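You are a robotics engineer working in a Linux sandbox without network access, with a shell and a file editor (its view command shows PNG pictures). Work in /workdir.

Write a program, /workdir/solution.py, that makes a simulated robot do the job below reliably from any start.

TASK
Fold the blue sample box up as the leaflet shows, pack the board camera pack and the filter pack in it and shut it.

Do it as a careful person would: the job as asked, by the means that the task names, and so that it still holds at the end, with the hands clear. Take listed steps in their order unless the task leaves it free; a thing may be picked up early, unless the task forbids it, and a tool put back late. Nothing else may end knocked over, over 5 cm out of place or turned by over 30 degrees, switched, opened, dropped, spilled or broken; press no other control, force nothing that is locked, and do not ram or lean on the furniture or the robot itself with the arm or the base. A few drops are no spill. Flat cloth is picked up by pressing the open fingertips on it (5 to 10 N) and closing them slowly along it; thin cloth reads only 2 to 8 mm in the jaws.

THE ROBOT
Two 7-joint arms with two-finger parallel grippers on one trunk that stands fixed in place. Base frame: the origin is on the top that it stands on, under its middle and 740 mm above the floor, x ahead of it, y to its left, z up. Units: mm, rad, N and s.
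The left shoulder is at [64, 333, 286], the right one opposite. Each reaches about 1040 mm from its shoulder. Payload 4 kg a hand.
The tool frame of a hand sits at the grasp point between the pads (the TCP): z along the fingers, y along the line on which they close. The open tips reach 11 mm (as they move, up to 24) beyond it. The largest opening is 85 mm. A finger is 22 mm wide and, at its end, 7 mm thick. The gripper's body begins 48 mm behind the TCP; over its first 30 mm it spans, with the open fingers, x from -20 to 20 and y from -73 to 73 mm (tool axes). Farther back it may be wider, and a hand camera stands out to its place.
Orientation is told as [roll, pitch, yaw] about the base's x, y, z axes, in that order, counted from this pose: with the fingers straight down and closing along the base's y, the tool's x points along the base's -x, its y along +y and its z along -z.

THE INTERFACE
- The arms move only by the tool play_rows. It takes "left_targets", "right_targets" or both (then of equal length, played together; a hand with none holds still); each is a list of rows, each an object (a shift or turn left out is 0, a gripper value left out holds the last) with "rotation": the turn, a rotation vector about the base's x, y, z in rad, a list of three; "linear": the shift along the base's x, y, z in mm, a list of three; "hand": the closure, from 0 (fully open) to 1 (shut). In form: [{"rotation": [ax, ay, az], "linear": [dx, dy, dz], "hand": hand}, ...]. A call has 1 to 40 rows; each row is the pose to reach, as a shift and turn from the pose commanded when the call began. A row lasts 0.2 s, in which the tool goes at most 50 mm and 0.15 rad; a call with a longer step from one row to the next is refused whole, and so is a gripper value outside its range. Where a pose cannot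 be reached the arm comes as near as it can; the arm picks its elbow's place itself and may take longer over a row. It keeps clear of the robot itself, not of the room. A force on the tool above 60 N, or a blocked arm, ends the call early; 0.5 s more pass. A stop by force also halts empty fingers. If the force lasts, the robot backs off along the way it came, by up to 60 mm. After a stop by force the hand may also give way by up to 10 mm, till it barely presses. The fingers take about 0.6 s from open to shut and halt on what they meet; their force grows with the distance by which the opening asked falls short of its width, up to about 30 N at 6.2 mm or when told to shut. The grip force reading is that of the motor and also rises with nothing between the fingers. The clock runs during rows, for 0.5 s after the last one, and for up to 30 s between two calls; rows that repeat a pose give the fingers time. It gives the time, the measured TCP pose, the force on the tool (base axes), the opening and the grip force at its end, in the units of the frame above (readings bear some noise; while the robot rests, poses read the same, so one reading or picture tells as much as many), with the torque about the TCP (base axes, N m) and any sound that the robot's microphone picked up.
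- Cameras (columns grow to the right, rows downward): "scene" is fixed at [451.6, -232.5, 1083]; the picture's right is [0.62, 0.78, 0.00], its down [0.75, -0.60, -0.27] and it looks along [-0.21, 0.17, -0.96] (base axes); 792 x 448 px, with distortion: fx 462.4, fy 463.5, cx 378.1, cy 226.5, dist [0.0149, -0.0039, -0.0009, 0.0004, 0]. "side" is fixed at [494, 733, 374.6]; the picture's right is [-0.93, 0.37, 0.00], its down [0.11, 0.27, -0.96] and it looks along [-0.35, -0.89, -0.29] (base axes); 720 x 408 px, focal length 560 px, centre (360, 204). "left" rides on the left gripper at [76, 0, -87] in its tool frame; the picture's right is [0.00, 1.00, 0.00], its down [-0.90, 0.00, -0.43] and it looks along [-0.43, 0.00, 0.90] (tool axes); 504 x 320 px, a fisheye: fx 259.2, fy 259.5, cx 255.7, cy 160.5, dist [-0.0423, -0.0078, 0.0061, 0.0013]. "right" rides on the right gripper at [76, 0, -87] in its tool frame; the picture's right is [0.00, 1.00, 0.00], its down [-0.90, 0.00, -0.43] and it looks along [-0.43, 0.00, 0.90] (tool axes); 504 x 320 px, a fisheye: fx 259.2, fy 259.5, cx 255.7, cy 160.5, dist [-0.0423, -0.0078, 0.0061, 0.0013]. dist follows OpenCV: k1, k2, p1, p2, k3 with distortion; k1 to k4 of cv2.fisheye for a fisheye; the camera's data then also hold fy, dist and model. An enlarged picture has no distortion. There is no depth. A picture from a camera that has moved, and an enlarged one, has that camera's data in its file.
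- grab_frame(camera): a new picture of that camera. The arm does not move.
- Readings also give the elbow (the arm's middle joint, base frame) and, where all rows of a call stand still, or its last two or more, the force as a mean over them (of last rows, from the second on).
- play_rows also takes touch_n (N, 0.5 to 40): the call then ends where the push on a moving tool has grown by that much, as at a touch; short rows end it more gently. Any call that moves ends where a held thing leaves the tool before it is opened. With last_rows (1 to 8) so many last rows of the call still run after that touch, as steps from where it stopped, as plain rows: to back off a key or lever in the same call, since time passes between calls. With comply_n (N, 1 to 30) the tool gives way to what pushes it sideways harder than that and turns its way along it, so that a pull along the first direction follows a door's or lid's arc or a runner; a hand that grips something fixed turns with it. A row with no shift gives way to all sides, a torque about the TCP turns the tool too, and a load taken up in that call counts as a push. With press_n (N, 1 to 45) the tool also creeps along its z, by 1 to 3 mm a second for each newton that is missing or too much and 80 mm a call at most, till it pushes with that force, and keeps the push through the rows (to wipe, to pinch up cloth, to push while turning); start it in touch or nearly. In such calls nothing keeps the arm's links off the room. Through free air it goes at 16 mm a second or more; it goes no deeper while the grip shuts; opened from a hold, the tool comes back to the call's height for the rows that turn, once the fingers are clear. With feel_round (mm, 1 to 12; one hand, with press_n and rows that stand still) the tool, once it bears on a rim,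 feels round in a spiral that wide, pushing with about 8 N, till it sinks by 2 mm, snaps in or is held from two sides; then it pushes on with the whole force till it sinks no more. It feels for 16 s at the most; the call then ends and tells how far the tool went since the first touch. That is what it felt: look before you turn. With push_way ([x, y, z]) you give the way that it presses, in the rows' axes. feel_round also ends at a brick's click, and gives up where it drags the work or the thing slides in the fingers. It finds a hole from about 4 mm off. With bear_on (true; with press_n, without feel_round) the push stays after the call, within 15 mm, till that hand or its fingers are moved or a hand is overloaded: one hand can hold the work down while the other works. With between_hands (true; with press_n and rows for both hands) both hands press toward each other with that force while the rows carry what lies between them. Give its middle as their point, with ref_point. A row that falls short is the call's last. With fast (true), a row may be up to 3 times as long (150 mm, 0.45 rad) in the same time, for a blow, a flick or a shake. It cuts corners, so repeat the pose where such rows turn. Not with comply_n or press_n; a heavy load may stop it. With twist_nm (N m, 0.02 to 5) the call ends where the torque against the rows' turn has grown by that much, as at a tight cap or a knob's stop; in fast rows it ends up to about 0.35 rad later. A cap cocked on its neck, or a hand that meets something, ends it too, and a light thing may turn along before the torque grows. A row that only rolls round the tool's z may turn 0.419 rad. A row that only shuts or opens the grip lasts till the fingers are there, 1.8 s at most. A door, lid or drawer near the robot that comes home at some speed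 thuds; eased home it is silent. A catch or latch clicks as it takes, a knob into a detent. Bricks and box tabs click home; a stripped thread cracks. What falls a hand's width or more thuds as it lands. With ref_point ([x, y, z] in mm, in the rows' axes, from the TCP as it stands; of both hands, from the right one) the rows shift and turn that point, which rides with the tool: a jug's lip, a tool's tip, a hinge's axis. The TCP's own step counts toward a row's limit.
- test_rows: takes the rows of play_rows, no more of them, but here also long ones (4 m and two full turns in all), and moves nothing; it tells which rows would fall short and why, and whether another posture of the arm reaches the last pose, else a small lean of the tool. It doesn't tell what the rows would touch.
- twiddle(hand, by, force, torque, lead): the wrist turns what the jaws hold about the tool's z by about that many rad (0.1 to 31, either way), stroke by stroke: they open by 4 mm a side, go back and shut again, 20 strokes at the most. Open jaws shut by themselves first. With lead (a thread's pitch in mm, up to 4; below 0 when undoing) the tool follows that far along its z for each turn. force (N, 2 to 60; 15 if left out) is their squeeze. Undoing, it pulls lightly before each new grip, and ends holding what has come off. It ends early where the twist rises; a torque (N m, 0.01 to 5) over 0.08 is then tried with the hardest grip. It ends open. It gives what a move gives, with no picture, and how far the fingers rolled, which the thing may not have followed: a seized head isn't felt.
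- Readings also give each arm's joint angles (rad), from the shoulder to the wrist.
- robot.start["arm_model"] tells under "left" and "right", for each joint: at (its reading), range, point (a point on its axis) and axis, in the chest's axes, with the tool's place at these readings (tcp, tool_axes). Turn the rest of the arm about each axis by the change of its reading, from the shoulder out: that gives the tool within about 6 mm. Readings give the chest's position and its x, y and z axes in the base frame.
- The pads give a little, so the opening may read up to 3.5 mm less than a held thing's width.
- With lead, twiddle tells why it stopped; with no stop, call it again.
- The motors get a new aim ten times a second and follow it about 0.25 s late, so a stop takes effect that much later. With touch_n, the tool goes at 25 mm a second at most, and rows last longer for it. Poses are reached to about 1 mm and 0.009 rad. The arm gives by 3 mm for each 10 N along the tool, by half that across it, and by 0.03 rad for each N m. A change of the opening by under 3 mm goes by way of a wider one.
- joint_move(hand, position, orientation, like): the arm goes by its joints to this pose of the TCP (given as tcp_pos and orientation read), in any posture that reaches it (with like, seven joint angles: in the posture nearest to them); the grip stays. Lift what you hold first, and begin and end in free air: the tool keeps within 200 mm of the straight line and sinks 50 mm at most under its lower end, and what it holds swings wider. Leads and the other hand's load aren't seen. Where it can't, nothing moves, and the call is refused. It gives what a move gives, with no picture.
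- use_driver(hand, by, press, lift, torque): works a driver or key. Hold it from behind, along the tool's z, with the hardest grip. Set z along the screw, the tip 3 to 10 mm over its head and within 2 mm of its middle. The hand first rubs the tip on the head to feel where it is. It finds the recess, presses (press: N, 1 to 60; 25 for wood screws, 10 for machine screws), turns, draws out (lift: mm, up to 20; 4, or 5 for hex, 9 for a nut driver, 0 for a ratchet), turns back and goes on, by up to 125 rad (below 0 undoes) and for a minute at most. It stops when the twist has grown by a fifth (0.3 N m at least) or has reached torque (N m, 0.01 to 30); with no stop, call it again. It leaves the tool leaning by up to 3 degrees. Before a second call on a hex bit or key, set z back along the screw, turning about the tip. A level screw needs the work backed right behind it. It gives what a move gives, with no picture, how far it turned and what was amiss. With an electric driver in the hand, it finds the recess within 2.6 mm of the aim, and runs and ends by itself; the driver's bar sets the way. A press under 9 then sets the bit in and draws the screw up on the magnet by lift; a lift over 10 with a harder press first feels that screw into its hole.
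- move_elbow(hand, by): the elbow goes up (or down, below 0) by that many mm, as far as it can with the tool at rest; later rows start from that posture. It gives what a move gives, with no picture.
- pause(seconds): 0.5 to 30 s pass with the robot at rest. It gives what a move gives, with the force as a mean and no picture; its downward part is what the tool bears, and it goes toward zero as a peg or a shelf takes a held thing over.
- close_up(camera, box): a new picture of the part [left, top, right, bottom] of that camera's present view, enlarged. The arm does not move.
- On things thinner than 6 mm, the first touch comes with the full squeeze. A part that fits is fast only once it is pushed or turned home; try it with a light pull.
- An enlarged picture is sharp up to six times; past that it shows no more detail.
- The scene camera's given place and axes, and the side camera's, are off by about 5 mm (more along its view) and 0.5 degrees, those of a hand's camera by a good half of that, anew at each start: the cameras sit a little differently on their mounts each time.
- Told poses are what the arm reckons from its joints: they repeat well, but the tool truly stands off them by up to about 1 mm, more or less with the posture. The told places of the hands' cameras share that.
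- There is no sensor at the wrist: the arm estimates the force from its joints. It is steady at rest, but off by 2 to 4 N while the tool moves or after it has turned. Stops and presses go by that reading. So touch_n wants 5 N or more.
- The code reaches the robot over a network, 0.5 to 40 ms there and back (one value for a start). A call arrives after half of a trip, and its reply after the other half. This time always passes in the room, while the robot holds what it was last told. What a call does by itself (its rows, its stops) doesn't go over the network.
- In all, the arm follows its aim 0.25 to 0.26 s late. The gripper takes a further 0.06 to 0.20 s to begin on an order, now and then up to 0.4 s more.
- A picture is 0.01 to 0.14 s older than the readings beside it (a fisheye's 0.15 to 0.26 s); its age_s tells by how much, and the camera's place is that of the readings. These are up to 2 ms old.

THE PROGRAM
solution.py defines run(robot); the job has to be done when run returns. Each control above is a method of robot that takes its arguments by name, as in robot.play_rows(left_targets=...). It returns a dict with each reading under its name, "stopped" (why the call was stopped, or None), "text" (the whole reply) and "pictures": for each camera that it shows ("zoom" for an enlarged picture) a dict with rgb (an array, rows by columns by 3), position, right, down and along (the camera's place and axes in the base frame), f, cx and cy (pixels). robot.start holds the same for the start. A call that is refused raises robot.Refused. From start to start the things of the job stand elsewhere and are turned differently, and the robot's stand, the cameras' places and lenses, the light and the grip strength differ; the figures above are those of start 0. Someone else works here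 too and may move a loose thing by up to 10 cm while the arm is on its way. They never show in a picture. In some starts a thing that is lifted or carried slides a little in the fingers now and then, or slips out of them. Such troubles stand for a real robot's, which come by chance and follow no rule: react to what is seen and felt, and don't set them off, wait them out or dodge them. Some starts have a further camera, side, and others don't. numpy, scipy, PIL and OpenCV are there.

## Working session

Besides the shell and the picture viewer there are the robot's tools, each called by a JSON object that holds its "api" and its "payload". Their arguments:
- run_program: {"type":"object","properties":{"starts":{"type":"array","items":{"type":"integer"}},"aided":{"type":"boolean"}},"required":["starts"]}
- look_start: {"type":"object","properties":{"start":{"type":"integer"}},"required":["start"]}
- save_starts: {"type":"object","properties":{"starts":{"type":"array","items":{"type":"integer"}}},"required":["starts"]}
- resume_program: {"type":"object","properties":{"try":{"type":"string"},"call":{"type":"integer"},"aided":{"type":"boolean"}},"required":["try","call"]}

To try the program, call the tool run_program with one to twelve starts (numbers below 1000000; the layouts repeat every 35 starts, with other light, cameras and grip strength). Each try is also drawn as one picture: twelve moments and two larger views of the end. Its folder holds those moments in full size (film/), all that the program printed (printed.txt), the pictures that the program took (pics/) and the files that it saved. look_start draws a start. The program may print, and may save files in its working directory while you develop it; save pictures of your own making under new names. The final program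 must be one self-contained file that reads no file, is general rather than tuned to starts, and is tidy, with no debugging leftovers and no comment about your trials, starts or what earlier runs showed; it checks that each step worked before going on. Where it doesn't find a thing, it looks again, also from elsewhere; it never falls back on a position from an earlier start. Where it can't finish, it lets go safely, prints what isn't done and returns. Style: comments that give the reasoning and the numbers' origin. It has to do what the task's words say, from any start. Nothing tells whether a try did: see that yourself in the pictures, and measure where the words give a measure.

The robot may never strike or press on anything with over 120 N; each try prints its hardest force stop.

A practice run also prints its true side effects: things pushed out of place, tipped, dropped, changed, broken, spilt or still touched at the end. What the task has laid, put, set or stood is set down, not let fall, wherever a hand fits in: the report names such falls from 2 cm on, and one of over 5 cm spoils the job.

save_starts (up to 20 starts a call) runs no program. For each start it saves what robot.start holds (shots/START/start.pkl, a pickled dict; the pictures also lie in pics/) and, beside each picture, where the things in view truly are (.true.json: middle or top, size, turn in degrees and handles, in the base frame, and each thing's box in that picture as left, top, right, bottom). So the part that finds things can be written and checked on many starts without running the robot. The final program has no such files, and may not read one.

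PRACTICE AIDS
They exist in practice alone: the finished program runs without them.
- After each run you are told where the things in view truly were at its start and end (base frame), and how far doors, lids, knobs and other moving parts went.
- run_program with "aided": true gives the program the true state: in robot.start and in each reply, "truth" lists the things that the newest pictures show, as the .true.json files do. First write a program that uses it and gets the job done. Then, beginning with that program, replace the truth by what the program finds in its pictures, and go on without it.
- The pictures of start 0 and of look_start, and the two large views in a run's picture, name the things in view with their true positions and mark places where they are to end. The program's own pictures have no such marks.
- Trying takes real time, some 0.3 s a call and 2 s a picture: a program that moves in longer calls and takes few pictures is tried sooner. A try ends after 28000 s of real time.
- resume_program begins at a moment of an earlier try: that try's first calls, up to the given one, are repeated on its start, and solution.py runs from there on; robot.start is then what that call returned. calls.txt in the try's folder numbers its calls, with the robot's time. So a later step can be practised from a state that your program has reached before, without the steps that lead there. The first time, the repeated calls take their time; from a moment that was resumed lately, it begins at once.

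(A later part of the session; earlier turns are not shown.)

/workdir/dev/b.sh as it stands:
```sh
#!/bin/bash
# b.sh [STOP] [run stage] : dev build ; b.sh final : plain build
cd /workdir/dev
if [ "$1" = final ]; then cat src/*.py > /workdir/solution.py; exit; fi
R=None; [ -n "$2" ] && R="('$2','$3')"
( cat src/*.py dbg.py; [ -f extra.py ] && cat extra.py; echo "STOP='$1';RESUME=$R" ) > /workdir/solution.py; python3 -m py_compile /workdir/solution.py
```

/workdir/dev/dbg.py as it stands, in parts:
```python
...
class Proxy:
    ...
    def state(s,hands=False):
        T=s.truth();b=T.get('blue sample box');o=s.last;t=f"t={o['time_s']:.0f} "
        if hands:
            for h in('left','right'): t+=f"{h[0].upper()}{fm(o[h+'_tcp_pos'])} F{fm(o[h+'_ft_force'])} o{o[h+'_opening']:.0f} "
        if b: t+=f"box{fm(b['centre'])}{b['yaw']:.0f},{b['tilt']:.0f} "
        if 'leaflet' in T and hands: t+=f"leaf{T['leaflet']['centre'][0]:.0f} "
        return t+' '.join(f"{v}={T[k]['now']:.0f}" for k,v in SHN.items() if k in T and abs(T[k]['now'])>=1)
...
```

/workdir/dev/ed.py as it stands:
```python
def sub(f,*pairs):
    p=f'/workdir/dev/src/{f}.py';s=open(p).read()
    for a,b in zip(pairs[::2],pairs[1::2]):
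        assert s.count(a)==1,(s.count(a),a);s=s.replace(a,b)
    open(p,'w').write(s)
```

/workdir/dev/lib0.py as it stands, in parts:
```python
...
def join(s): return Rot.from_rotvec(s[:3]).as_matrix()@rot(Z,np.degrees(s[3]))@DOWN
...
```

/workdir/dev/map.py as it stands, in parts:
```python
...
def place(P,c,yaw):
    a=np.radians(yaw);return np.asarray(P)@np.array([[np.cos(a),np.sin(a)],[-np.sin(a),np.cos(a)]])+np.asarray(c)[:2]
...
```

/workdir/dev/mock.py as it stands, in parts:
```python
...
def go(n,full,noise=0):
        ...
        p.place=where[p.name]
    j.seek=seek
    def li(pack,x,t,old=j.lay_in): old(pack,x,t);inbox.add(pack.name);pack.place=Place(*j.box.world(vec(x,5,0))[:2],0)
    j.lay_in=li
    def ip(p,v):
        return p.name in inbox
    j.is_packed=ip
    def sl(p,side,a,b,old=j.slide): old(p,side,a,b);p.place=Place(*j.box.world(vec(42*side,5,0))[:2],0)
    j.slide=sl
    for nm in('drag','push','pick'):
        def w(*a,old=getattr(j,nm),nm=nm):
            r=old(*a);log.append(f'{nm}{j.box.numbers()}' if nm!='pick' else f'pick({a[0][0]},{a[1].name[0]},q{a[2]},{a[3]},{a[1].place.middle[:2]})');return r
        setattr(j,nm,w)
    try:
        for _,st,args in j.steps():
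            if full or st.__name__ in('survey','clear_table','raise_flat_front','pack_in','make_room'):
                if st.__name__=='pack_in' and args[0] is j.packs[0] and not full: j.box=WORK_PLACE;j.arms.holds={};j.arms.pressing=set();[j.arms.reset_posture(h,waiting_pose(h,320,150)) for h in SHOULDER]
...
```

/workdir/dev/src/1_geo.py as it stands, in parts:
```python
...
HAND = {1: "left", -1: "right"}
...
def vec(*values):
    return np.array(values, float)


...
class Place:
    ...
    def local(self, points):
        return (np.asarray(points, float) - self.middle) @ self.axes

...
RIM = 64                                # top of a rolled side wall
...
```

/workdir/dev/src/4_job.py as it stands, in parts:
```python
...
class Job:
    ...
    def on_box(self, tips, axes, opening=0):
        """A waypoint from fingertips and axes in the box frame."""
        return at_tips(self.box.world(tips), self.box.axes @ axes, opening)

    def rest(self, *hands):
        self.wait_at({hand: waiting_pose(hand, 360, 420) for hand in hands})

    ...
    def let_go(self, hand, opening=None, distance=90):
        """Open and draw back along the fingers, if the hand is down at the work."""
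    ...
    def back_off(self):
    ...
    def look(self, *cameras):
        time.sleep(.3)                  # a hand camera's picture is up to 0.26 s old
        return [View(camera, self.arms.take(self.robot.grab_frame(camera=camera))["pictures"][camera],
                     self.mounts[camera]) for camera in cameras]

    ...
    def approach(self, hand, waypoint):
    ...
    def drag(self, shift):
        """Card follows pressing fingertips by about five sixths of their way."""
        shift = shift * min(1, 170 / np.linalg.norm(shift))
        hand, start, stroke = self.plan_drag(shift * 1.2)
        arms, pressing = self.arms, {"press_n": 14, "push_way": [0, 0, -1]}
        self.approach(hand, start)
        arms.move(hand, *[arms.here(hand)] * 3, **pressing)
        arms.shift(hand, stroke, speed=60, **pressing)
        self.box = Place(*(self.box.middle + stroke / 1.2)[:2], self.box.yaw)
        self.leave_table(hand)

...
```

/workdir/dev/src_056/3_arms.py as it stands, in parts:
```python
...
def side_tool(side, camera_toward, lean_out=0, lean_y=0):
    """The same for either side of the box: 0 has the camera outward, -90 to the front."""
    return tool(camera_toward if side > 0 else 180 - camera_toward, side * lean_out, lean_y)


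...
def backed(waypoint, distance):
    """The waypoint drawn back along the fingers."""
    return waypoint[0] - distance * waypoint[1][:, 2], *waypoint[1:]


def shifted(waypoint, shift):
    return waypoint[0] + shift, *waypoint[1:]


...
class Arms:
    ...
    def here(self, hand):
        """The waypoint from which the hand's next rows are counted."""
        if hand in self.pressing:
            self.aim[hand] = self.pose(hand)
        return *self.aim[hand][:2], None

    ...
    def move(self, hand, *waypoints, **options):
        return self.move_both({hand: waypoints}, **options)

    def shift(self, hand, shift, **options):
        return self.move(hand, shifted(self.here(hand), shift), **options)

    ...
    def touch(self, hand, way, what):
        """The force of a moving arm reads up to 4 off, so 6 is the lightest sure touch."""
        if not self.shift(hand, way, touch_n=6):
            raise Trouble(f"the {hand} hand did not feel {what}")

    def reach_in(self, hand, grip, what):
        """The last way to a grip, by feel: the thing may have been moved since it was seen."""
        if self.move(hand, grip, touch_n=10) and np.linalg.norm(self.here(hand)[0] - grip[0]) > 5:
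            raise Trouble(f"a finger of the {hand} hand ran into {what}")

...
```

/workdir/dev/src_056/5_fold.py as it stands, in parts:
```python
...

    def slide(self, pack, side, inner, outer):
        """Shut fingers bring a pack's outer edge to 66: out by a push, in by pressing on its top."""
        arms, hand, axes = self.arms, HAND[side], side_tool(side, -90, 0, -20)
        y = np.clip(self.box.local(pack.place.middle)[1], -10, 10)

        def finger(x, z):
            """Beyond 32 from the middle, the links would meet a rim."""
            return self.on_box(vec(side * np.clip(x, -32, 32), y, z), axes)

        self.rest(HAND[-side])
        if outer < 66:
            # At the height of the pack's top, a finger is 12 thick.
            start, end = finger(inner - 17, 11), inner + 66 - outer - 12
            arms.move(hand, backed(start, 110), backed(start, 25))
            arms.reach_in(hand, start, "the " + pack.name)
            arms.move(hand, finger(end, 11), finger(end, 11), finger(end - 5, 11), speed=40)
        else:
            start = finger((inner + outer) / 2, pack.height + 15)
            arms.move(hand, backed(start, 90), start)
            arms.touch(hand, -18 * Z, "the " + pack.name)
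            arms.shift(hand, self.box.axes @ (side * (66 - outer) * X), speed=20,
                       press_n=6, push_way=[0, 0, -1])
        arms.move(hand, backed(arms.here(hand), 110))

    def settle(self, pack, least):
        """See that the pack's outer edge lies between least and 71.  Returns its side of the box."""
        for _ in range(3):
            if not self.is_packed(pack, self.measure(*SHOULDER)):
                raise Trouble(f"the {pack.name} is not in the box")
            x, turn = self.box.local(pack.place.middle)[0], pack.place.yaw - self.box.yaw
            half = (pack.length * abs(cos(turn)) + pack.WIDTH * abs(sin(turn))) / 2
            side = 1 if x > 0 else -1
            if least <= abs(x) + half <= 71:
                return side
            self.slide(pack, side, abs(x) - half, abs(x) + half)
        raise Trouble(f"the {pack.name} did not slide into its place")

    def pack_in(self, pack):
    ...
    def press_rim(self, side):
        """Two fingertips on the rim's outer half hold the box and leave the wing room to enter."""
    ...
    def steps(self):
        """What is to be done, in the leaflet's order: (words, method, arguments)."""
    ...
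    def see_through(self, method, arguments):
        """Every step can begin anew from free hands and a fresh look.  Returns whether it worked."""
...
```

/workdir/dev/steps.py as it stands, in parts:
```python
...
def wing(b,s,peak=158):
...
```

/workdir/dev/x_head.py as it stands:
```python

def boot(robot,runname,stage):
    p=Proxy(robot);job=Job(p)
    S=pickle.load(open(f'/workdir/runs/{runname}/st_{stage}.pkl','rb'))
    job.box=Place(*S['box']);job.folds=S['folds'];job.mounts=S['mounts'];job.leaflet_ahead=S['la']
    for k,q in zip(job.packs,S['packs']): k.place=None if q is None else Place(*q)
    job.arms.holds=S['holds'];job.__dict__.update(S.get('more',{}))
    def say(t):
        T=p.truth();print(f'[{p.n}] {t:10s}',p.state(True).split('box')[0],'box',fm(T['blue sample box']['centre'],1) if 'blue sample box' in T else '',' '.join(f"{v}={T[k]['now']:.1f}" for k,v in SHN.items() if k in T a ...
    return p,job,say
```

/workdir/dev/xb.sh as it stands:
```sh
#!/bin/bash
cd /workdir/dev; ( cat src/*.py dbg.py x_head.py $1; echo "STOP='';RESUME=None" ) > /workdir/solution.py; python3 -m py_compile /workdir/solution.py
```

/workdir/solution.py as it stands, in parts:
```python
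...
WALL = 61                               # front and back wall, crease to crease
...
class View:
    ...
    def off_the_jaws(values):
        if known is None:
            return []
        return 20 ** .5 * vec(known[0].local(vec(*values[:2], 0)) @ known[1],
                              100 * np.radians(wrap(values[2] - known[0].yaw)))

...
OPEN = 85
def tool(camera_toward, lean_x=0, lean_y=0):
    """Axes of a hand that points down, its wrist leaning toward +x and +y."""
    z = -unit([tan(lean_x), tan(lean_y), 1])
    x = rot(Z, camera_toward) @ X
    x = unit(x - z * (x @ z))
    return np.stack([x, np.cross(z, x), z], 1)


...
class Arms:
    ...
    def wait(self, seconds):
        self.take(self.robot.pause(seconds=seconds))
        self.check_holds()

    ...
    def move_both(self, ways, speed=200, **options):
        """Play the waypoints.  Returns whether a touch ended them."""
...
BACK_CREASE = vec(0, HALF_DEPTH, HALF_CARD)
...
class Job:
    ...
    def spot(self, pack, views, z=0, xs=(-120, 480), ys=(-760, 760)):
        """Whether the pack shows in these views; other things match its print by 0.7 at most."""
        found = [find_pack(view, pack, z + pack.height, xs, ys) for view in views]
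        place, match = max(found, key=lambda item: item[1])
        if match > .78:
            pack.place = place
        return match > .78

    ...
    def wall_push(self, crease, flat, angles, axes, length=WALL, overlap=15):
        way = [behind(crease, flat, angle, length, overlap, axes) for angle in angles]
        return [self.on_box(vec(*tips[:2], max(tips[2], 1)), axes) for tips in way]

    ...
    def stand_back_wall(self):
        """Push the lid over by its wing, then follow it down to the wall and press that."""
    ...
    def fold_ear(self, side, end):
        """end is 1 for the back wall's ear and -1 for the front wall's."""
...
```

```bash
cd /workdir/dev; PYTHONPATH=. python3 - <<'E'
from ed import sub
s=open('src/5_fold.py').read()
a=s.index('    def slide(self');b=s.index('    def settle(self')
s=s[:a]+'''    def finger_in_box(self, pack, side, x, z):
        """Beyond 32 from the middle the links would meet a rim, so there the hand leans inward."""
        lean = np.clip(np.degrees(np.arctan2(x - 32, RIM - z)), 0, 18)
        y = np.clip(self.box.local(pack.place.middle)[1], -10, 10)
        return self.on_box(vec(side * max(x, -32), y, z), side_tool(side, -90, -lean, -20))

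    def push_out(self, pack, side, inner, outer):
        """Shut fingers, 12 thick at the height of the pack's top, push its outer edge to 66."""
        arms, hand = self.arms, HAND[side]
        start, end, clear = (self.finger_in_box(pack, side, x, 11)
                             for x in np.minimum(inner + vec(-17, 54 - outer, 49 - outer), 32))
        arms.move(hand, backed(start, 110), backed(start, 25))
        arms.reach_in(hand, start, "the " + pack.name)
        arms.move(hand, end, end, clear, speed=40)
        arms.move(hand, backed(clear, 110))

    def draw_in(self, pack, side, inner, outer):
        """A pack by the wall would stop the wing.  Shut fingers press on its top and draw it in."""
        arms, hand = self.arms, HAND[side]
        start = self.finger_in_box(pack, side, inner + 15, pack.height + 15)
        arms.move(hand, shifted(start, 90 * Z), start)
        arms.touch(hand, -18 * Z, "the " + pack.name)
        arms.wipe(hand, self.box.axes @ (side * (65 - outer) * X), 8, 20)
        arms.shift(hand, 90 * Z)

'''+s[b:]
open('src/5_fold.py','w').write(s)
sub('5_fold','''            self.slide(pack, side, abs(x) - half, abs(x) + half)
''','''            self.rest(HAND[-side])
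            slide = self.push_out if abs(x) + half < least else self.draw_in
            slide(pack, side, abs(x) - half, abs(x) + half)
''')
sub('4_job','''        arms, pressing = self.arms, {"press_n": 14, "push_way": [0, 0, -1]}
        self.approach(hand, start)
        arms.move(hand, *[arms.here(hand)] * 3, **pressing)
        arms.shift(hand, stroke, speed=60, **pressing)
''','''        self.approach(hand, start)
        self.arms.wipe(hand, stroke, 14, 60)
''')
open('src/3_arms.py','a').write('''
    def wipe(self, hand, stroke, force, speed):
        """Bear down from a touch, and once the force is there, draw along what lies underneath."""
        pressing = {"press_n": force, "push_way": [0, 0, -1]}
        self.move(hand, *[self.here(hand)] * 3, **pressing)
        self.shift(hand, stroke, speed=speed, **pressing)
''')
E
tail -n 14 src/3_arms.py
cat > x10.py <<'E'
def run(robot):
    p,job,say=boot(robot,'056_start3','pack_inb');job.arms.holds={};job.retries=1
    try: job.pack_in(job.packs[0])
    except Trouble as t: print('T',t);job.back_off();print(' '*3000);return
    for st in job.steps()[10:]:
        print(f'[{p.n}] ==',st[0],p.state())
        if not job.see_through(*st[1:]): print('GAVE UP');break
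    job.look('scene');print(f'[{p.n}] END',p.state(True));print(' '*3000)
E
./xb.sh x10.py
```

```text
        if self.move(hand, grip, touch_n=10) and np.linalg.norm(self.here(hand)[0] - grip[0]) > 5:
            raise Trouble(f"a finger of the {hand} hand ran into {what}")

    def press(self, hand, force, way=-Z):
        """Bear down from a touch and stay so while the other hand works."""
        self.move(hand, *[self.here(hand)] * 7, press_n=force, bear_on=True,
                  push_way=unit(way).tolist())


    def wipe(self, hand, stroke, force, speed):
        """Bear down from a touch, and once the force is there, draw along what lies underneath."""
        pressing = {"press_n": force, "push_way": [0, 0, -1]}
        self.move(hand, *[self.here(hand)] * 3, **pressing)
        self.shift(hand, stroke, speed=speed, **pressing)
```

{"api": "resume_program", "payload": {"try": "056_start3", "call": 270, "aided": true}}

```text
start 3: the program ran to its end; ended at 604 s after 40 calls; force stops 0; side effects: none; picture: runs/058_start3/film.png
truly, at the start (base frame, mm): blue sample box middle [255.0, -78.0, 2.0], turned 108.0 degrees; board camera pack middle [253.0, -407.0, 10.0], turned -130.0 degrees; blue sample box inside top [251.0, -79.0, 3.0], turned 108.0 degrees; filter pack middle [290.0, 231.0, 9.0], turned -64.0 degrees; blue sample box right front ear middle [301.0, 51.0, 2.0], turned to -0.0 degrees (shut 90.0, open 0.0); blue sample box front wall middle [335.0, -53.0, 2.0], turned to 0.0 degrees (shut 90.0, open 0.0); blue sample box left inner wall middle [312.0, -255.0, 2.0], turned to 0.0 degrees (shut 90.0, open 0.0); blue sample box right outer wall middle [219.0, 35.0, 2.0], turned to -0.0 degrees (shut 90.0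, open 0.0); blue sample box left front ear middle [367.0, -156.0, 2.0], turned to -0.0 degrees (shut 90.0, open 0.0); blue sample box right wall top middle [208.0, 67.0, 2.0], turned to 0.0 degrees (shut 90.0, open 0.0); blue sample box right inner wall middle [198.0, 99.0, 2.0], turned to 0.0 degrees (shut 90.0, open 0.0); blue sample box left wall top middle [301.0, -224.0, 2.0], turned to 0.0 degrees (shut 90.0, open 0.0); blue sample box left outer wall middle [291.0, -192.0, 2.0], turned to -0.0 degrees (shut 90.0, open 0.0); blue sample box right back ear middle [143.0, 0.0, 2.0], turned to 0.0 degrees (shut 90.0, open 0.0); blue sample box back wall middle [174.0, -104.0, 2.0], turned to -0.0 degrees (shut 90.0, open 0.0); blue sample box left back ear middle [209.0, -207.0, 2.0], turned to 0.0 degrees (shut 90.0, open 0.0)
truly, at the end (base frame, mm): blue sample box middle [248.0, 16.0, 2.0], turned 90.0 degrees; board camera pack middle [243.0, -37.0, 13.0], turned 179.0 degrees; blue sample box inside top [244.0, 16.0, 3.0], turned 90.0 degrees; filter pack middle [243.0, 372.0, 9.0], turned 1.0 degrees; blue sample box right lid wing middle [185.0, 115.0, 115.0], turned to 1.3 degrees (shut 90.0, open 0.0); blue sample box right wall top middle [248.0, 101.0, 63.0], turned to 87.7 degrees (shut 90.0, open 0.0); blue sample box right outer wall middle [248.0, 104.0, 32.0], turned to 89.5 degrees (shut 90.0, open 0.0); blue sample box left lid wing middle [186.0, -84.0, 115.0], turned to 1.0 degrees (shut 90.0, open 0.0); blue sample box right inner wall middle [248.0, 97.0, 33.0], turned to 91.6 degrees (shut 90.0, open 0.0); blue sample box left wall top middle [249.0, -70.0, 62.0], turned to 93.3 degrees (shut 90.0, open 0.0); blue sample box right back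 ear middle [215.0, 101.0, 33.0], turned to 89.4 degrees (shut 90.0, open 0.0); blue sample box left outer wall middle [249.0, -73.0, 32.0], turned to 89.5 degrees (shut 90.0, open 0.0); blue sample box left inner wall middle [249.0, -66.0, 32.0], turned to 86.1 degrees (shut 90.0, open 0.0); blue sample box tuck flap middle [179.0, 15.0, 194.0], turned to 0.6 degrees (shut 90.0, open 0.0)
truly, parts that move: blue sample box right front ear turns from 90 (shut) to 0 (open) degrees: -0 at the start, -0 to -0 on the way, -0 at the end; blue sample box front wall turns from 90 (shut) to 0 (open) degrees: 0 at the start, 0 to 89.8 on the way, 89.8 at the end; blue sample box left inner wall turns from 90 (shut) to 0 (open) degrees: 0 at the start, 0 to 86.1 on the way, 86.1 at the end; blue sample box right outer wall turns from 90 (shut) to 0 (open) degrees: -0 at the start, -0 to 89.5 on the way, 89.5 at the end; blue sample box left front ear turns from 90 (shut) to 0 (open) degrees: -0 at the start, -0 to -0 on the way, -0 at the end; blue sample box right wall top turns from 90 (shut) to 0 (open) degrees: 0 at the start, 0 to 87.7 on the way, 87.7 at the end; blue sample box right inner wall turns from 90 (shut) to 0 (open) degrees: 0 at the start, 0 to 91.6 on the way, 91.6 at the end; blue sample box left wall top turns from 90 (shut) to 0 (open) degrees: 0 at the start, 0 to 93.3 on the way, 93.3 at the end
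```

```bash
cd /workdir/dev; PYTHONPATH=. python3 - <<'E'
from ed import sub
sub('3_arms','''tolist())


    def wipe''','''tolist())

    def wipe''')
sub('5_fold','''        arms.move(hand, shifted(start, 90 * Z), start)
        arms.touch(hand, -18 * Z, "the " + pack.name)
        arms.wipe(hand, self.box.axes @ (side * (65 - outer) * X), 8, 20)
        arms.shift(hand, 90 * Z)
''','''        self.press_rim(-side)           # or the box would come along
        arms.move(hand, shifted(start, 90 * Z), start)
        arms.touch(hand, -18 * Z, "the " + pack.name)
        arms.wipe(hand, self.box.axes @ (side * (64 - outer) * X), 6, 20)
        arms.shift(hand, 90 * Z)
        self.let_go(HAND[-side])
''','''            self.rest(HAND[-side])
            slide =''','''            slide =''','''        arms.move(hand, backed(start, 110), backed(start, 25))
''','''        self.rest(HAND[-side])
        arms.move(hand, backed(start, 110), backed(start, 25))
''')
E
./xb.sh x10.py
```

```text
(no output)
```

{"api": "resume_program", "payload": {"try": "056_start3", "call": 270, "aided": true}}

```text
start 3: the program ran to its end; ended at 758 s after 110 calls; force stops 0; side effects: none; picture: runs/059_start3/film.png
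truly, at the start (base frame, mm): blue sample box middle [255.0, -78.0, 2.0], turned 108.0 degrees; board camera pack middle [253.0, -407.0, 10.0], turned -130.0 degrees; blue sample box inside top [251.0, -79.0, 3.0], turned 108.0 degrees; filter pack middle [290.0, 231.0, 9.0], turned -64.0 degrees; blue sample box right front ear middle [301.0, 51.0, 2.0], turned to -0.0 degrees (shut 90.0, open 0.0); blue sample box front wall middle [335.0, -53.0, 2.0], turned to 0.0 degrees (shut 90.0, open 0.0); blue sample box left inner wall middle [312.0, -255.0, 2.0], turned to 0.0 degrees (shut 90.0, open 0.0); blue sample box right outer wall middle [219.0, 35.0, 2.0], turned to -0.0 degrees (shut 90.0, open 0.0); blue sample box left front ear middle [367.0, -156.0, 2.0], turned to -0.0 degrees (shut 90.0, open 0.0); blue sample box right wall top middle [208.0, 67.0, 2.0], turned to 0.0 degrees (shut 90.0, open 0.0); blue sample box right inner wall middle [198.0, 99.0, 2.0], turned to 0.0 degrees (shut 90.0, open 0.0); blue sample box left wall top middle [301.0, -224.0, 2.0], turned to 0.0 degrees (shut 90.0, open 0.0); blue sample box left outer wall middle [291.0, -192.0, 2.0], turned to -0.0 degrees (shut 90.0, open 0.0); blue sample box right back ear middle [143.0, 0.0, 2.0], turned to 0.0 degrees (shut 90.0, open 0.0); blue sample box back wall middle [174.0, -104.0, 2.0], turned to -0.0 degrees (shut 90.0, open 0.0); blue sample box left back ear middle [209.0, -207.0, 2.0], turned to 0.0 degrees (shut 90.0, open 0.0)
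truly, at the end (base frame, mm): blue sample box middle [269.0, 38.0, 2.0], turned 90.0 degrees; board camera pack middle [263.0, -4.0, 13.0], turned 176.0 degrees; filter pack middle [264.0, 66.0, 12.0], turned 0.0 degrees; blue sample box right wall top middle [268.0, 124.0, 63.0], turned to 87.2 degrees (shut 90.0, open 0.0); blue sample box right outer wall middle [268.0, 127.0, 32.0], turned to 89.5 degrees (shut 90.0, open 0.0); blue sample box right inner wall middle [268.0, 120.0, 33.0], turned to 92.1 degrees (shut 90.0, open 0.0); blue sample box right lid wing middle [267.0, 114.0, 38.0], turned to 94.0 degrees (shut 90.0, open 0.0); blue sample box left wall top middle [269.0, -47.0, 62.0], turned to 92.1 degrees (shut 90.0, open 0.0); blue sample box lid middle [268.0, 38.0, 60.0], turned to 91.3 degrees (shut 90.0, open 0.0); blue sample box left outer wall middle [269.0, -50.0, 32.0], turned to 89.6 degrees (shut 90.0, open 0.0); blue sample box front wall middle [323.0, 39.0, 32.0], turned to 89.1 degrees (shut 90.0, open 0.0); blue sample box tuck flap middle [320.0, 39.0, 31.0], turned to 88.3 degrees (shut 90.0, open 0.0); blue sample box left inner wall middle [269.0, -43.0, 32.0], turned to 87.2 degrees (shut 90.0, open 0.0); blue sample box left lid wing middle [268.0, -37.0, 38.0], turned to 94.3 degrees (shut 90.0, open 0.0)
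truly, parts that move: blue sample box right front ear turns from 90 (shut) to 0 (open) degrees: -0 at the start, -0 to -0 on the way, -0 at the end; blue sample box front wall turns from 90 (shut) to 0 (open) degrees: 0 at the start, 0 to 89.8 on the way, 89.1 at the end; blue sample box left inner wall turns from 90 (shut) to 0 (open) degrees: 0 at the start, 0 to 87.2 on the way, 87.2 at the end; blue sample box right outer wall turns from 90 (shut) to 0 (open) degrees: -0 at the start, -0 to 90.4 on the way, 89.5 at the end; blue sample box left front ear turns from 90 (shut) to 0 (open) degrees: -0 at the start, -0 to -0 on the way, -0 at the end; blue sample box right wall top turns from 90 (shut) to 0 (open) degrees: 0 at the start, 0 to 88.6 on the way, 87.2 at the end; blue sample box right inner wall turns from 90 (shut) to 0 (open) degrees: 0 at the start, 0 to 92.1 on the way, 92.1 at the end; blue sample box left wall top turns from 90 (shut) to 0 (open) degrees: 0 at the start, 0 to 93.7 on the way, 92.1 at the end
```

```bash
cd /workdir/dev; PYTHONPATH=. python3 - <<'E'
from ed import sub
sub('5_fold','''        """Every step can begin anew from free hands and a fresh look.  Returns whether it worked."""
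        for self.retries in range(5):
            try:
                method(*arguments)
                return True
            except (Trouble, self.robot.Refused) as trouble:
''','''        """Every step can begin anew from free hands and a fresh look.  Returns whether it worked.

        A ValueError comes from a fit on pictures that show too little.
        """
        for self.retries in range(6):
            try:
                method(*arguments)
                return True
            except (Trouble, self.robot.Refused, ValueError) as trouble:
''')
E
./b.sh final; cd ..; awk 'length>104{print FILENAME":"NR": "length}' solution.py | wc -l; awk 'length>104{print NR": "$0}' solution.py; python3 -m pyflakes solution.py 2>&1 | head; python3 - <<'E'
import re,ast
s=open('/workdir/solution.py').read();t=ast.parse(s)
names=set()
for n in ast.walk(t):
    if isinstance(n,(ast.FunctionDef,ast.ClassDef)): names.add(n.name)
    if isinstance(n,ast.Name) and isinstance(n.ctx,ast.Store): names.add(n.id)
    if isinstance(n,ast.Attribute) and isinstance(n.ctx,ast.Store): names.add(n.attr)
print([n for n in names if len(re.findall(r'\b'+n+r'\b',s))<2])
for f in ast.walk(t):
    if isinstance(f,ast.FunctionDef):
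        st={n.id for n in ast.walk(f) if isinstance(n,ast.Name) and isinstance(n.ctx,ast.Store)}|{a.arg for a in f.args.args}
        ld={n.id for n in ast.walk(f) if isinstance(n,ast.Name) and isinstance(n.ctx,ast.Load)}
        if st-ld-{'_','self'}: print(f.name,st-ld-{'_','self'})
print(re.findall(r'(?i).*\b(?:trial|tried|start \d|earlier|run \d|debug|truth|open\().*',s))
E
```

```text
12
386:                 lambda v: np.r_[weights * misses(v, edges), off_the_jaws(v), v[3:], (v[:3] - start) / 30],
392:     rows = np.c_[normals[:, :2], np.cross(points, normals)[:, 2] / 100][abs(misses(values, edges)) < 1.2]
1017:         """Two views from each hand, a quarter turn apart, tell its camera's mount from the box's place."""
1045:             self.arms.move_both({hand: [(vec(*position) * vec(1, side, 1), tool(side * toward, lean), OPEN)]
1134:         spots.sort(key=lambda spot: np.linalg.norm(pack.place.middle[:2] - spot) + 150 * (spot[0] < 200))
1390:                   *[self.on_box(tips, tool(195, 0, -12)) for tips in ((-125, 165, 140), (-235, -20, 150))])
1433:                                    tool(np.interp(angle, (80, 110), (-22, 0)), 0, 8), length, overlap)[0]
1436:         arms.move("left", self.on_box(vec(125, -40, 150), passing), self.on_box(vec(125, 165, 150), passing),
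1438:         arms.move("left", *push(range(46, 119, 6)), *push([122], 55, 150), *push([125], 30, WALL + 4, 15),
1444:         arms.move("left", self.on_box(vec(130, 100, 160), passing), self.on_box(vec(140, -40, 170), passing))
1478:             over = max(0, normal @ axes[:, 2]) / -axes[2, 2] * (np.interp(radius, (36, 48), (56, 46)) - z)
1578:         """A press of 30 N (12 deep) on the rim sends the tabs home; in 4 s the creases settle square."""
python3.13: No module named pyflakes
['run']
["    # Every dark spot of about the dot's size is tried in all turns.", "        # If the front wall would not come up, it is tried farther from the table's edge."]
```

```bash
cd /workdir/dev; PYTHONPATH=. python3 - <<'E'
from ed import sub
sub('1_geo','''few seconds, so whatever has to stand square by itself is first folded to 150.
"""''','''few seconds, so whatever has to stand square by itself is first folded to 150.

The waypoints follow from the blank's die cut and from the hand's shape: shut, the
fingertips are 22 wide and 14 thick, and the links, the palm and the camera behind
them have to pass the card that already stands.  One hand holds the box while the
other folds; every step ends with a check by sight, by feel or by the tabs' clicks.
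"""''')
sub('2_see','''    def misses(values, edges):
''','''    def priors(values, start):
        return np.r_[off_the_jaws(values), values[3:], (values[:3] - start) / 30]

    def misses(values, edges):
''','''            values = least_squares(
                lambda v: np.r_[weights * misses(v, edges), off_the_jaws(v), v[3:], (v[:3] - start) / 30],
                values, method="lm").x
''','''            values = least_squares(lambda v: np.r_[weights * misses(v, edges), priors(v, start)],
                                   values, method="lm").x
''','''    rows = np.c_[normals[:, :2], np.cross(points, normals)[:, 2] / 100][abs(misses(values, edges)) < 1.2]
''','''    fitting = abs(misses(values, edges)) < 1.2
    rows = np.c_[normals[:, :2], np.cross(points, normals)[:, 2] / 100][fitting]
''')
sub('4_job','''"""Two views from each hand, a quarter turn apart, tell its camera's mount from the box's place."""''',
'''"""Two views a quarter turn apart tell a hand camera's mount from the box's place."""''',
'''        for position, toward, lean in (((240, 170, 270), 0, 10), ((260, 540, 270), 0, 10),
                                       ((300, 330, 270), -60, 0)):
            self.arms.move_both({hand: [(vec(*position) * vec(1, side, 1), tool(side * toward, lean), OPEN)]
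''','''        for x, y, toward, lean in ((240, 170, 0, 10), (260, 540, 0, 10), (300, 330, -60, 0)):
            self.arms.move_both({hand: [(vec(x, side * y, 270), tool(side * toward, lean), OPEN)]
''','''        spots.sort(key=lambda spot: np.linalg.norm(pack.place.middle[:2] - spot) + 150 * (spot[0] < 200))
''','''        # Close to an arm's base the hand has little room, so that counts as 150 farther.
        spots.sort(key=lambda spot: np.linalg.norm(pack.place.middle[:2] - spot)
                   + 150 * (spot[0] < 200))
''','''        """Card follows pressing fingertips by about five sixths of their way."""''','''        """Card follows fingertips that press with 14 N by about five sixths of their way."""''')
sub('5_fold','''        arms.move("right", self.on_box(vec(-108, 182, 60), axes),
                  *[self.on_box(tips, tool(195, 0, -12)) for tips in ((-125, 165, 140), (-235, -20, 150))])
''','''        leaving = [self.on_box(tips, tool(195, 0, -12)) for tips in ((-125, 165, 140), (-235, -20, 150))]
        arms.move("right", self.on_box(vec(-108, 182, 60), axes), *leaving)
'''.replace('''leaving = [self.on_box(tips, tool(195, 0, -12)) for tips in ((-125, 165, 140), (-235, -20, 150))]''','''leaving = [self.on_box(tips, tool(195, 0, -12))
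                   for tips in ((-125, 165, 140), (-235, -20, 150))]'''),
'''        arms, passing = self.arms, tool(-22, -10)

        def push(angles, x=97, length=154, overlap=20):
            """Close to the robot the hand is turned, or the last joint would meet its stop."""
            return [self.wall_push(BACK_CREASE + x * X, Y, [angle],
                                   tool(np.interp(angle, (80, 110), (-22, 0)), 0, 8), length, overlap)[0]
                    for angle in angles]

        arms.move("left", self.on_box(vec(125, -40, 150), passing), self.on_box(vec(125, 165, 150), passing),
                  shifted(push([46])[0], self.box.axes @ vec(12, 4, 20)))
        arms.move("left", *push(range(46, 119, 6)), *push([122], 55, 150), *push([125], 30, WALL + 4, 15),
                  speed=100)
        arms.move("left", *push(range(130, 159, 4), 30, WALL + 4, 15), speed=40)
        arms.wait(6)
        arms.move("left", *push([140, 125], 30, WALL + 4, 15), *push([122], 55, 150),
                  *push([110, 95, 78]), speed=120)
        arms.move("left", self.on_box(vec(130, 100, 160), passing), self.on_box(vec(140, -40, 170), passing))
''','''        arms = self.arms

        def push(angles, x, length, overlap=20):
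            """Close to the robot the hand is turned, or the last joint would meet its stop."""
            turns = np.interp(angles, (80, 110), (-22, 0))
            return [self.wall_push(BACK_CREASE + x * X, Y, [angle], tool(turn, 0, 8), length, overlap)[0]
                    for angle, turn in zip(angles, turns)]

        def passing(*tips):
            return self.on_box(tips, tool(-22, -10))

        on_wing = partial(push, x=97, length=154)
        on_lid = partial(push, x=55, length=150)
        on_wall = partial(push, x=30, length=WALL + 4, overlap=15)
        arms.move("left", passing(125, -40, 150), passing(125, 165, 150),
                  shifted(on_wing([46])[0], self.box.axes @ vec(12, 4, 20)))
        arms.move("left", *on_wing(range(46, 119, 6)), *on_lid([122]), *on_wall([125]), speed=100)
        arms.move("left", *on_wall(range(130, 159, 4)), speed=40)
        arms.wait(6)
        arms.move("left", *on_wall([140, 125]), *on_lid([122]), *on_wing([110, 95, 78]), speed=120)
        arms.move("left", passing(130, 100, 160), passing(140, -40, 170))
'''.replace('''            return [self.wall_push(BACK_CREASE + x * X, Y, [angle], tool(turn, 0, 8), length, overlap)[0]
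''','''            crease = BACK_CREASE + x * X
            return [self.wall_push(crease, Y, [angle], tool(turn, 0, 8), length, overlap)[0]
'''),
'''            over = max(0, normal @ axes[:, 2]) / -axes[2, 2] * (np.interp(radius, (36, 48), (56, 46)) - z)
''','''            top = np.interp(radius, (36, 48), (56, 46))
            over = max(0, normal @ axes[:, 2]) / -axes[2, 2] * (top - z)
''','''"""A press of 30 N (12 deep) on the rim sends the tabs home; in 4 s the creases settle square."""''',
'''"""30 N (12 deep) on the rim send the tabs home, and in 4 s the creases settle square."""''')
E
./b.sh final; awk 'length>104{print NR": "$0}' ../solution.py; head -c 1500 mock.py; echo; time python3 mock.py "[32,2]" full 2>&1 | tail -n 8 | cut -c1-200
```

```text
import glob,sys,pickle,traceback,collections
for f in sorted(glob.glob('src/*.py')):
    if f.endswith('5_fold.py'): continue
src=''.join(open(f).read() for f in sorted(glob.glob('src/*.py')));open('/tmp/sol.py','w').write(src);exec(compile(src,'/tmp/sol.py','exec'))
from map import truth
from ik import Arm
np.set_printoptions(precision=0,suppress=True,linewidth=200)
class Mock:
    class Refused(Exception): pass
    def __init__(s,n):
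        s.start=pickle.load(open(f'/workdir/shots/{n}/start.pkl','rb'));s.P={h:(np.array(s.start[h+'_tcp_pos']),Arms.LEVEL.copy()) for h in SHOULDER};s.t=0;s.n=0;s.worst={};s.o={'left':85,'right':85};s.hh={};s.A={h:Arm(s.start['arm_model'][h]) for h in SHOULDER};s.q={h:np.array(s.start[h+'_joint angles']) for h in SHOULDER};s.ev=[];s.stage=''
    def rep(s,text='',stopped=None):
        s.n+=1;o={'text':text,'stopped':stopped,'time_s':s.t}
        for h,(p,R) in s.P.items(): o[h+'_tcp_pos']=p;o[h+'_orientation']=Rotation.from_matrix(R@Arms.LEVEL).as_euler('xyz');o[h+'_opening']=9 if s.stage=='fold_side' else 85;o[h+'_joint angles']=s.q[h];o[h+'_ft_force']=[0,0,0]
        return o
    def pause(s,seconds): s.t+=seconds;return s.rep()
    def joint_move(s,hand,position,orientation,like): s.P[hand]=(np.array(position),Rotation.from_euler('xyz',orientation).as_matrix()@Arms.LEVEL);s.q[hand]=s.A[hand].elbow_up(s.A[hand].solve(np.array(like),*s.P[hand]));s.t+=7;s.ev.append(f'JM{hand[0]}@{s.stage}');return s.rep()
    def move_elbow(s,hand,by): s.q[ha
Traceback (most recent call last):
  File "/workdir/dev/mock.py", line 80, in <module>
    for n in eval(sys.argv[1]): go(n,sys.argv[2]=='full',float(sys.argv[3]) if len(sys.argv)>3 else 0)
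                                ~~^^^^^^^^^^^^^^^^^^^^^^^^^^^^^^^^^^^^^^^^^^^^^^^^^^^^^^^^^^^^^^^^^^^^
  File "/workdir/dev/mock.py", line 65, in go
    def sl(p,side,a,b,old=j.slide): old(p,side,a,b);p.place=Place(*j.box.world(vec(42*side,5,0))[:2],0)
                          ^^^^^^^
AttributeError: 'Job' object has no attribute 'slide'
real	0m0.767s
user	0m0.700s
sys	0m0.140s
```

```bash
cd /workdir/dev; sed -i 's/old=j.slide/old=j.push_out/; s/j\.slide=/j.push_out=/' mock.py; time python3 mock.py "[32,2]" full 2>&1 | tail -n 8 | cut -c1-250
# same waypoints as before the tidy-up?
python3 - <<'E'
import glob,numpy as np
def rec(d):
    g={};exec(''.join(open(f).read() for f in sorted(glob.glob(d+'/*.py'))),g);L=[]
    class A:
        def move(s,h,*w,**k): L.extend((h,k.get('speed'),*x[0],*x[1].ravel(),x[2]) for x in w)
        def wait(s,t): pass
        def reach_in(s,h,w,t): s.move(h,w)
        def here(s,h): return (np.array(L[-1][2:5]),np.array(L[-1][5:14]).reshape(3,3),0)
    j=g['Job'].__new__(g['Job']);j.arms=A();j.box=g['Place'](230,3,91);j.folds={};j.rest=lambda *a:0
    j.stand_back_wall();j.fold_ear(1,1);j.fold_ear(-1,-1)
    p=g['the_packs']()[0];p.place=g['Place'](228,15,0)
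    (j.slide if hasattr(j,'slide') else j.push_out)(p,1,-12.5,36.2)
    return L
a,b=rec('src_056'),rec('src');print(len(a),len(b),max(np.abs(np.array(x[2:],float)-np.array(y[2:],float)).max() for x,y in zip(a,b)),all(x[:2]==y[:2] for x,y in zip(a,b)))
E
cp -r src src_060; ./b.sh final; python3 -m py_compile ../solution.py; md5sum ../solution.py
```

```text
32 n284 t582 pick(r,b,q2,40,[ 208. -333.]) pick(l,f,q2,20,[ 81. 159.]) drag[210.   0. 104.] pick(r,b,q2,20,[ 245. -372.]) pick(l,f,q2,20,[245. 372.]) JMr@survey JMl@survey e e e e e e raise_front/l/HH=3 hold/r/HH=6 crease_back/r/spin=6 crease_back/r/
2 n307 t633 pick(r,f,q2,20,[ 107. -147.]) push[  13.  115. -160.] push[ 52.  21. 145.] drag[107.  21. 145.] push[ 74. -48. 105.] drag[177.   0. 105.] pick(l,b,q2,20,[130. 540.]) pick(r,f,q2,20,[ 245. -372.]) JMl@survey JMr@survey e e e e e e e e put_
94 94 0.0 True
37696dc246345fd012738f15d67079d3  ../solution.py
real	0m9.239s
user	0m9.370s
sys	0m0.060s
```

{"api": "run_program", "payload": {"starts": [700,701,702,703,704,705,706,707,708,709,710,711], "aided": false}}

```text
start 700: the program ran to its end; ended at 716 s after 341 calls; force stops 0; side effects: none; picture: runs/060_start700/film.png
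truly, at the start (base frame, mm): blue sample box middle [169.0, -107.0, 2.0], turned 96.0 degrees; board camera pack middle [215.0, -410.0, 10.0], turned -5.0 degrees; blue sample box inside top [165.0, -108.0, 3.0], turned 96.0 degrees; filter pack middle [93.0, 232.0, 9.0], turned -19.0 degrees; blue sample box front wall middle [253.0, -99.0, 2.0], turned to 0.0 degrees (shut 90.0, open 0.0); blue sample box left front ear middle [262.0, -207.0, 2.0], turned to -0.0 degrees (shut 90.0, open 0.0); blue sample box right front ear middle [240.0, 9.0, 2.0], turned to -0.0 degrees (shut 90.0, open 0.0)
truly, at the end (base frame, mm): blue sample box middle [266.0, 39.0, 2.0], turned 90.0 degrees; board camera pack middle [260.0, 82.0, 13.0], turned 6.0 degrees; blue sample box inside top [262.0, 39.0, 3.0], turned 90.0 degrees; filter pack middle [261.0, 10.0, 12.0], turned 0.0 degrees; blue sample box right wall top middle [266.0, 124.0, 62.0], turned to 91.4 degrees (shut 90.0, open 0.0); blue sample box right front ear middle [297.0, 124.0, 31.0], turned to 89.5 degrees (shut 90.0, open 0.0); blue sample box right outer wall middle [266.0, 128.0, 32.0], turned to 89.5 degrees (shut 90.0, open 0.0); blue sample box right inner wall middle [266.0, 120.0, 32.0], turned to 88.0 degrees (shut 90.0, open 0.0); blue sample box right lid wing middle [266.0, 115.0, 38.0], turned to 93.6 degrees (shut 90.0, open 0.0); blue sample box right back ear middle [237.0, 124.0, 30.0], turned to 89.5 degrees (shut 90.0, open 0.0); blue sample box left wall top middle [266.0, -46.0, 62.0], turned to 91.9 degrees (shut 90.0, open 0.0); blue sample box lid middle [266.0, 39.0, 60.0], turned to 91.3 degrees (shut 90.0, open 0.0); blue sample box left front ear middle [297.0, -46.0, 31.0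], turned to 89.5 degrees (shut 90.0, open 0.0); blue sample box front wall middle [321.0, 39.0, 32.0], turned to 89.1 degrees (shut 90.0, open 0.0); blue sample box left outer wall middle [266.0, -49.0, 32.0], turned to 89.6 degrees (shut 90.0, open 0.0); blue sample box tuck flap middle [318.0, 39.0, 31.0], turned to 88.3 degrees (shut 90.0, open 0.0)
truly, parts that move: blue sample box front wall turns from 90 (shut) to 0 (open) degrees: 0 at the start, -8.3 to 143.7 on the way, 89.1 at the end; blue sample box left front ear turns from 90 (shut) to 0 (open) degrees: -0 at the start, -15.8 to 148.9 on the way, 89.5 at the end; blue sample box right front ear turns from 90 (shut) to 0 (open) degrees: -0 at the start, -15.8 to 148.8 on the way, 89.5 at the end; blue sample box left inner wall turns from 90 (shut) to 0 (open) degrees: 0 at the start, 0 to 108.9 on the way, 87.4 at the end; blue sample box left wall top turns from 90 (shut) to 0 (open) degrees: 0 at the start, -0.3 to 99 on the way, 91.9 at the end; blue sample box left outer wall turns from 90 (shut) to 0 (open) degrees: -0 at the start, -0.8 to 90.4 on the way, 89.6 at the end; blue sample box left back ear turns from 90 (shut) to 0 (open) degrees: 0 at the start, -48.3 to 145 on the way, 89.5 at the end; blue sample box right inner wall turns from 90 (shut) to 0 (open) degrees: 0 at the start, 0 to 108.3 on the way, 88 at the end
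The box is folded, packed and shut.

start 701: the program ran to its end; ended at 736 s after 354 calls; force stops 0; side effects: none; picture: runs/060_start701/film.png
truly, at the start (base frame, mm): blue sample box middle [246.0, -209.0, 2.0], turned 82.0 degrees; board camera pack middle [184.0, -546.0, 10.0], turned 66.0 degrees; blue sample box inside top [242.0, -209.0, 3.0], turned 82.0 degrees; filter pack middle [288.0, 59.0, 9.0], turned 60.0 degrees; blue sample box right front ear middle [344.0, -113.0, 2.0], turned to -0.0 degrees (shut 90.0, open 0.0); blue sample box right inner wall middle [272.0, -25.0, 2.0], turned to 0.0 degrees (shut 90.0, open 0.0); blue sample box right wall top middle [267.0, -58.0, 2.0], turned to 0.0 degrees (shut 90.0, open 0.0); blue sample box right outer wall middle [263.0, -92.0, 2.0], turned to -0.0 degrees (shut 90.0, open 0.0); blue sample box front wall middle [330.0, -221.0, 2.0], turned to 0.0 degrees (shut 90.0, open 0.0); blue sample box right back ear middle [179.0, -90.0, 2.0], turned to 0.0 degrees (shut 90.0, open 0.0); blue sample box back wall middle [162.0, -198.0, 2.0], turned to -0.0 degrees (shut 90.0, open 0.0); blue sample box right lid wing middle [94.0, -88.0, 2.0], turned to 0.0 degrees (shut 90.0, open 0.0); blue sample box left front ear middle [313.0, -329.0, 2.0], turned to -0.0 degrees (shut 90.0, open 0.0); blue sample box left outer wall middle [230.0, -327.0, 2.0], turned to -0.0 degrees (shut 90.0, open 0.0); blue sample box lid middle [80.0, -186.0, 2.0], turned to -0.0 degrees (shut 90.0, open 0.0); blue sample box left back ear middle [149.0, -306.0, 2.0], turned to 0.0 degrees (shut 90.0, open 0.0)
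truly, at the end (base frame, mm): blue sample box middle [266.0, 39.0, 2.0], turned 90.0 degrees; board camera pack middle [259.0, 83.0, 13.0], turned -177.0 degrees; blue sample box inside top [262.0, 39.0, 3.0], turned 90.0 degrees; filter pack middle [261.0, 8.0, 12.0], turned 0.0 degrees; blue sample box right wall top middle [266.0, 124.0, 63.0], turned to 88.7 degrees (shut 90.0, open 0.0); blue sample box right front ear middle [297.0, 124.0, 31.0], turned to 89.5 degrees (shut 90.0, open 0.0); blue sample box right outer wall middle [266.0, 128.0, 32.0], turned to 89.5 degrees (shut 90.0, open 0.0); blue sample box right inner wall middle [266.0, 121.0, 33.0], turned to 90.6 degrees (shut 90.0, open 0.0); blue sample box right lid wing middle [265.0, 115.0, 38.0], turned to 93.6 degrees (shut 90.0, open 0.0); blue sample box right back ear middle [236.0, 124.0, 30.0], turned to 89.5 degrees (shut 90.0, open 0.0); blue sample box left wall top middle [265.0, -46.0, 62.0], turned to 91.8 degrees (shut 90.0, open 0.0); blue sample box lid middle [265.0, 39.0, 61.0], turned to 90.9 degrees (shut 90.0, open 0.0); blue sample box left front ear middle [296.0, -46.0, 31.0], turned to 89.5 degrees (shut 90.0, open 0.0); blue sample box left outer wall middle [265.0, -49.0, 32.0], turned to 89.6 degrees (shut 90.0, open 0.0); blue sample box front wall middle [320.0, 39.0, 32.0], turned to 89.1 degrees (shut 90.0, open 0.0); blue sample box tuck flap middle [317.0, 39.0, 31.0], turned to 88.6 degrees (shut 90.0, open 0.0)
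truly, parts that move: blue sample box right front ear turns from 90 (shut) to 0 (open) degrees: -0 at the start, -22.4 to 147.7 on the way, 89.5 at the end; blue sample box right inner wall turns from 90 (shut) to 0 (open) degrees: 0 at the start, 0 to 110.1 on the way, 90.6 at the end; blue sample box right wall top turns from 90 (shut) to 0 (open) degrees: 0 at the start, 0 to 92 on the way, 88.7 at the end; blue sample box right outer wall turns from 90 (shut) to 0 (open) degrees: -0 at the start, -0.3 to 90.4 on the way, 89.5 at the end; blue sample box front wall turns from 90 (shut) to 0 (open) degrees: 0 at the start, -8.4 to 146.4 on the way, 89.1 at the end; blue sample box right back ear turns from 90 (shut) to 0 (open) degrees: 0 at the start, -37.9 to 142.4 on the way, 89.5 at the end; blue sample box back wall turns from 90 (shut) to 0 (open) degrees: -0 at the start, -0 to 150.9 on the way, 86.8 at the end; blue sample box right lid wing turns from 90 (shut) to 0 (open) degrees: 0 at the start, -0.2 to 159.7 on the way, 93.6 at the end
The box is folded, packed and shut.

start 702: the program ran to its end; ended at 904 s after 438 calls; force stops 0; side effects: none; picture: runs/060_start702/film.png
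truly, at the start (base frame, mm): blue sample box middle [41.0, 155.0, 2.0], turned -90.0 degrees; board camera pack middle [130.0, 540.0, 10.0], turned -53.0 degrees; blue sample box inside top [45.0, 155.0, 3.0], turned -90.0 degrees; filter pack middle [107.0, -147.0, 9.0], turned -130.0 degrees; leaflet middle [466.0, 82.0, 133.0], turned -95.0 degrees; blue sample box tuck flap middle [288.0, 155.0, 2.0], turned to -0.0 degrees (shut 90.0, open 0.0); blue sample box right lid wing middle [209.0, 56.0, 2.0], turned to 0.0 degrees (shut 90.0, open 0.0); blue sample box lid middle [209.0, 155.0, 2.0], turned to -0.0 degrees (shut 90.0, open 0.0); blue sample box right back ear middle [124.0, 46.0, 2.0], turned to 0.0 degrees (shut 90.0, open 0.0); blue sample box back wall middle [126.0, 155.0, 2.0], turned to -0.0 degrees (shut 90.0, open 0.0); blue sample box left lid wing middle [209.0, 254.0, 2.0], turned to 0.0 degrees (shut 90.0, open 0.0)
truly, at the end (base frame, mm): blue sample box middle [267.0, 40.0, 2.0], turned 90.0 degrees; board camera pack middle [257.0, 81.0, 13.0], turned -177.0 degrees; blue sample box inside top [263.0, 40.0, 3.0], turned 90.0 degrees; filter pack middle [261.0, 8.0, 12.0], turned 180.0 degrees; blue sample box right wall top middle [267.0, 125.0, 63.0], turned to 90.6 degrees (shut 90.0, open 0.0); blue sample box right front ear middle [297.0, 125.0, 31.0], turned to 89.5 degrees (shut 90.0, open 0.0); blue sample box right outer wall middle [267.0, 128.0, 32.0], turned to 89.5 degrees (shut 90.0, open 0.0); blue sample box right inner wall middle [267.0, 121.0, 32.0], turned to 88.7 degrees (shut 90.0, open 0.0); blue sample box right lid wing middle [266.0, 116.0, 38.0], turned to 92.5 degrees (shut 90.0, open 0.0); blue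 sample box right back ear middle [237.0, 125.0, 30.0], turned to 89.5 degrees (shut 90.0, open 0.0); leaflet middle [467.0, 82.0, 133.0], turned -95.0 degrees; blue sample box left wall top middle [267.0, -45.0, 63.0], turned to 90.9 degrees (shut 90.0, open 0.0); blue sample box lid middle [267.0, 40.0, 60.0], turned to 91.3 degrees (shut 90.0, open 0.0); blue sample box left front ear middle [298.0, -45.0, 31.0], turned to 89.5 degrees (shut 90.0, open 0.0); blue sample box front wall middle [321.0, 40.0, 32.0], turned to 89.1 degrees (shut 90.0, open 0.0); blue sample box left outer wall middle [267.0, -49.0, 32.0], turned to 89.5 degrees (shut 90.0, open 0.0)
truly, parts that move: blue sample box tuck flap turns from 90 (shut) to 0 (open) degrees: -0 at the start, -0 to 110.5 on the way, 88.3 at the end; blue sample box right lid wing turns from 90 (shut) to 0 (open) degrees: 0 at the start, 0 to 157.6 on the way, 92.5 at the end; blue sample box lid turns from 90 (shut) to 0 (open) degrees: -0 at the start, -2.8 to 91.3 on the way, 91.3 at the end; blue sample box right back ear turns from 90 (shut) to 0 (open) degrees: 0 at the start, -36.1 to 143.1 on the way, 89.5 at the end; blue sample box back wall turns from 90 (shut) to 0 (open) degrees: -0 at the start, -0.1 to 150.4 on the way, 85.8 at the end; blue sample box left lid wing turns from 90 (shut) to 0 (open) degrees: 0 at the start, -0.1 to 157 on the way, 92.1 at the end; blue sample box left back ear turns from 90 (shut) to 0 (open) degrees: 0 at the start, -36.1 to 141.3 on the way, 89.5 at the end; blue sample box left inner wall turns from 90 (shut) to 0 (open) degrees: 0 at the start, 0 to 109.6 on the way, 88.4 at the end
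The box is folded, packed and shut.

start 703: the program ran to its end; ended at 722 s after 344 calls; force stops 0; side effects: none; picture: runs/060_start703/film.png
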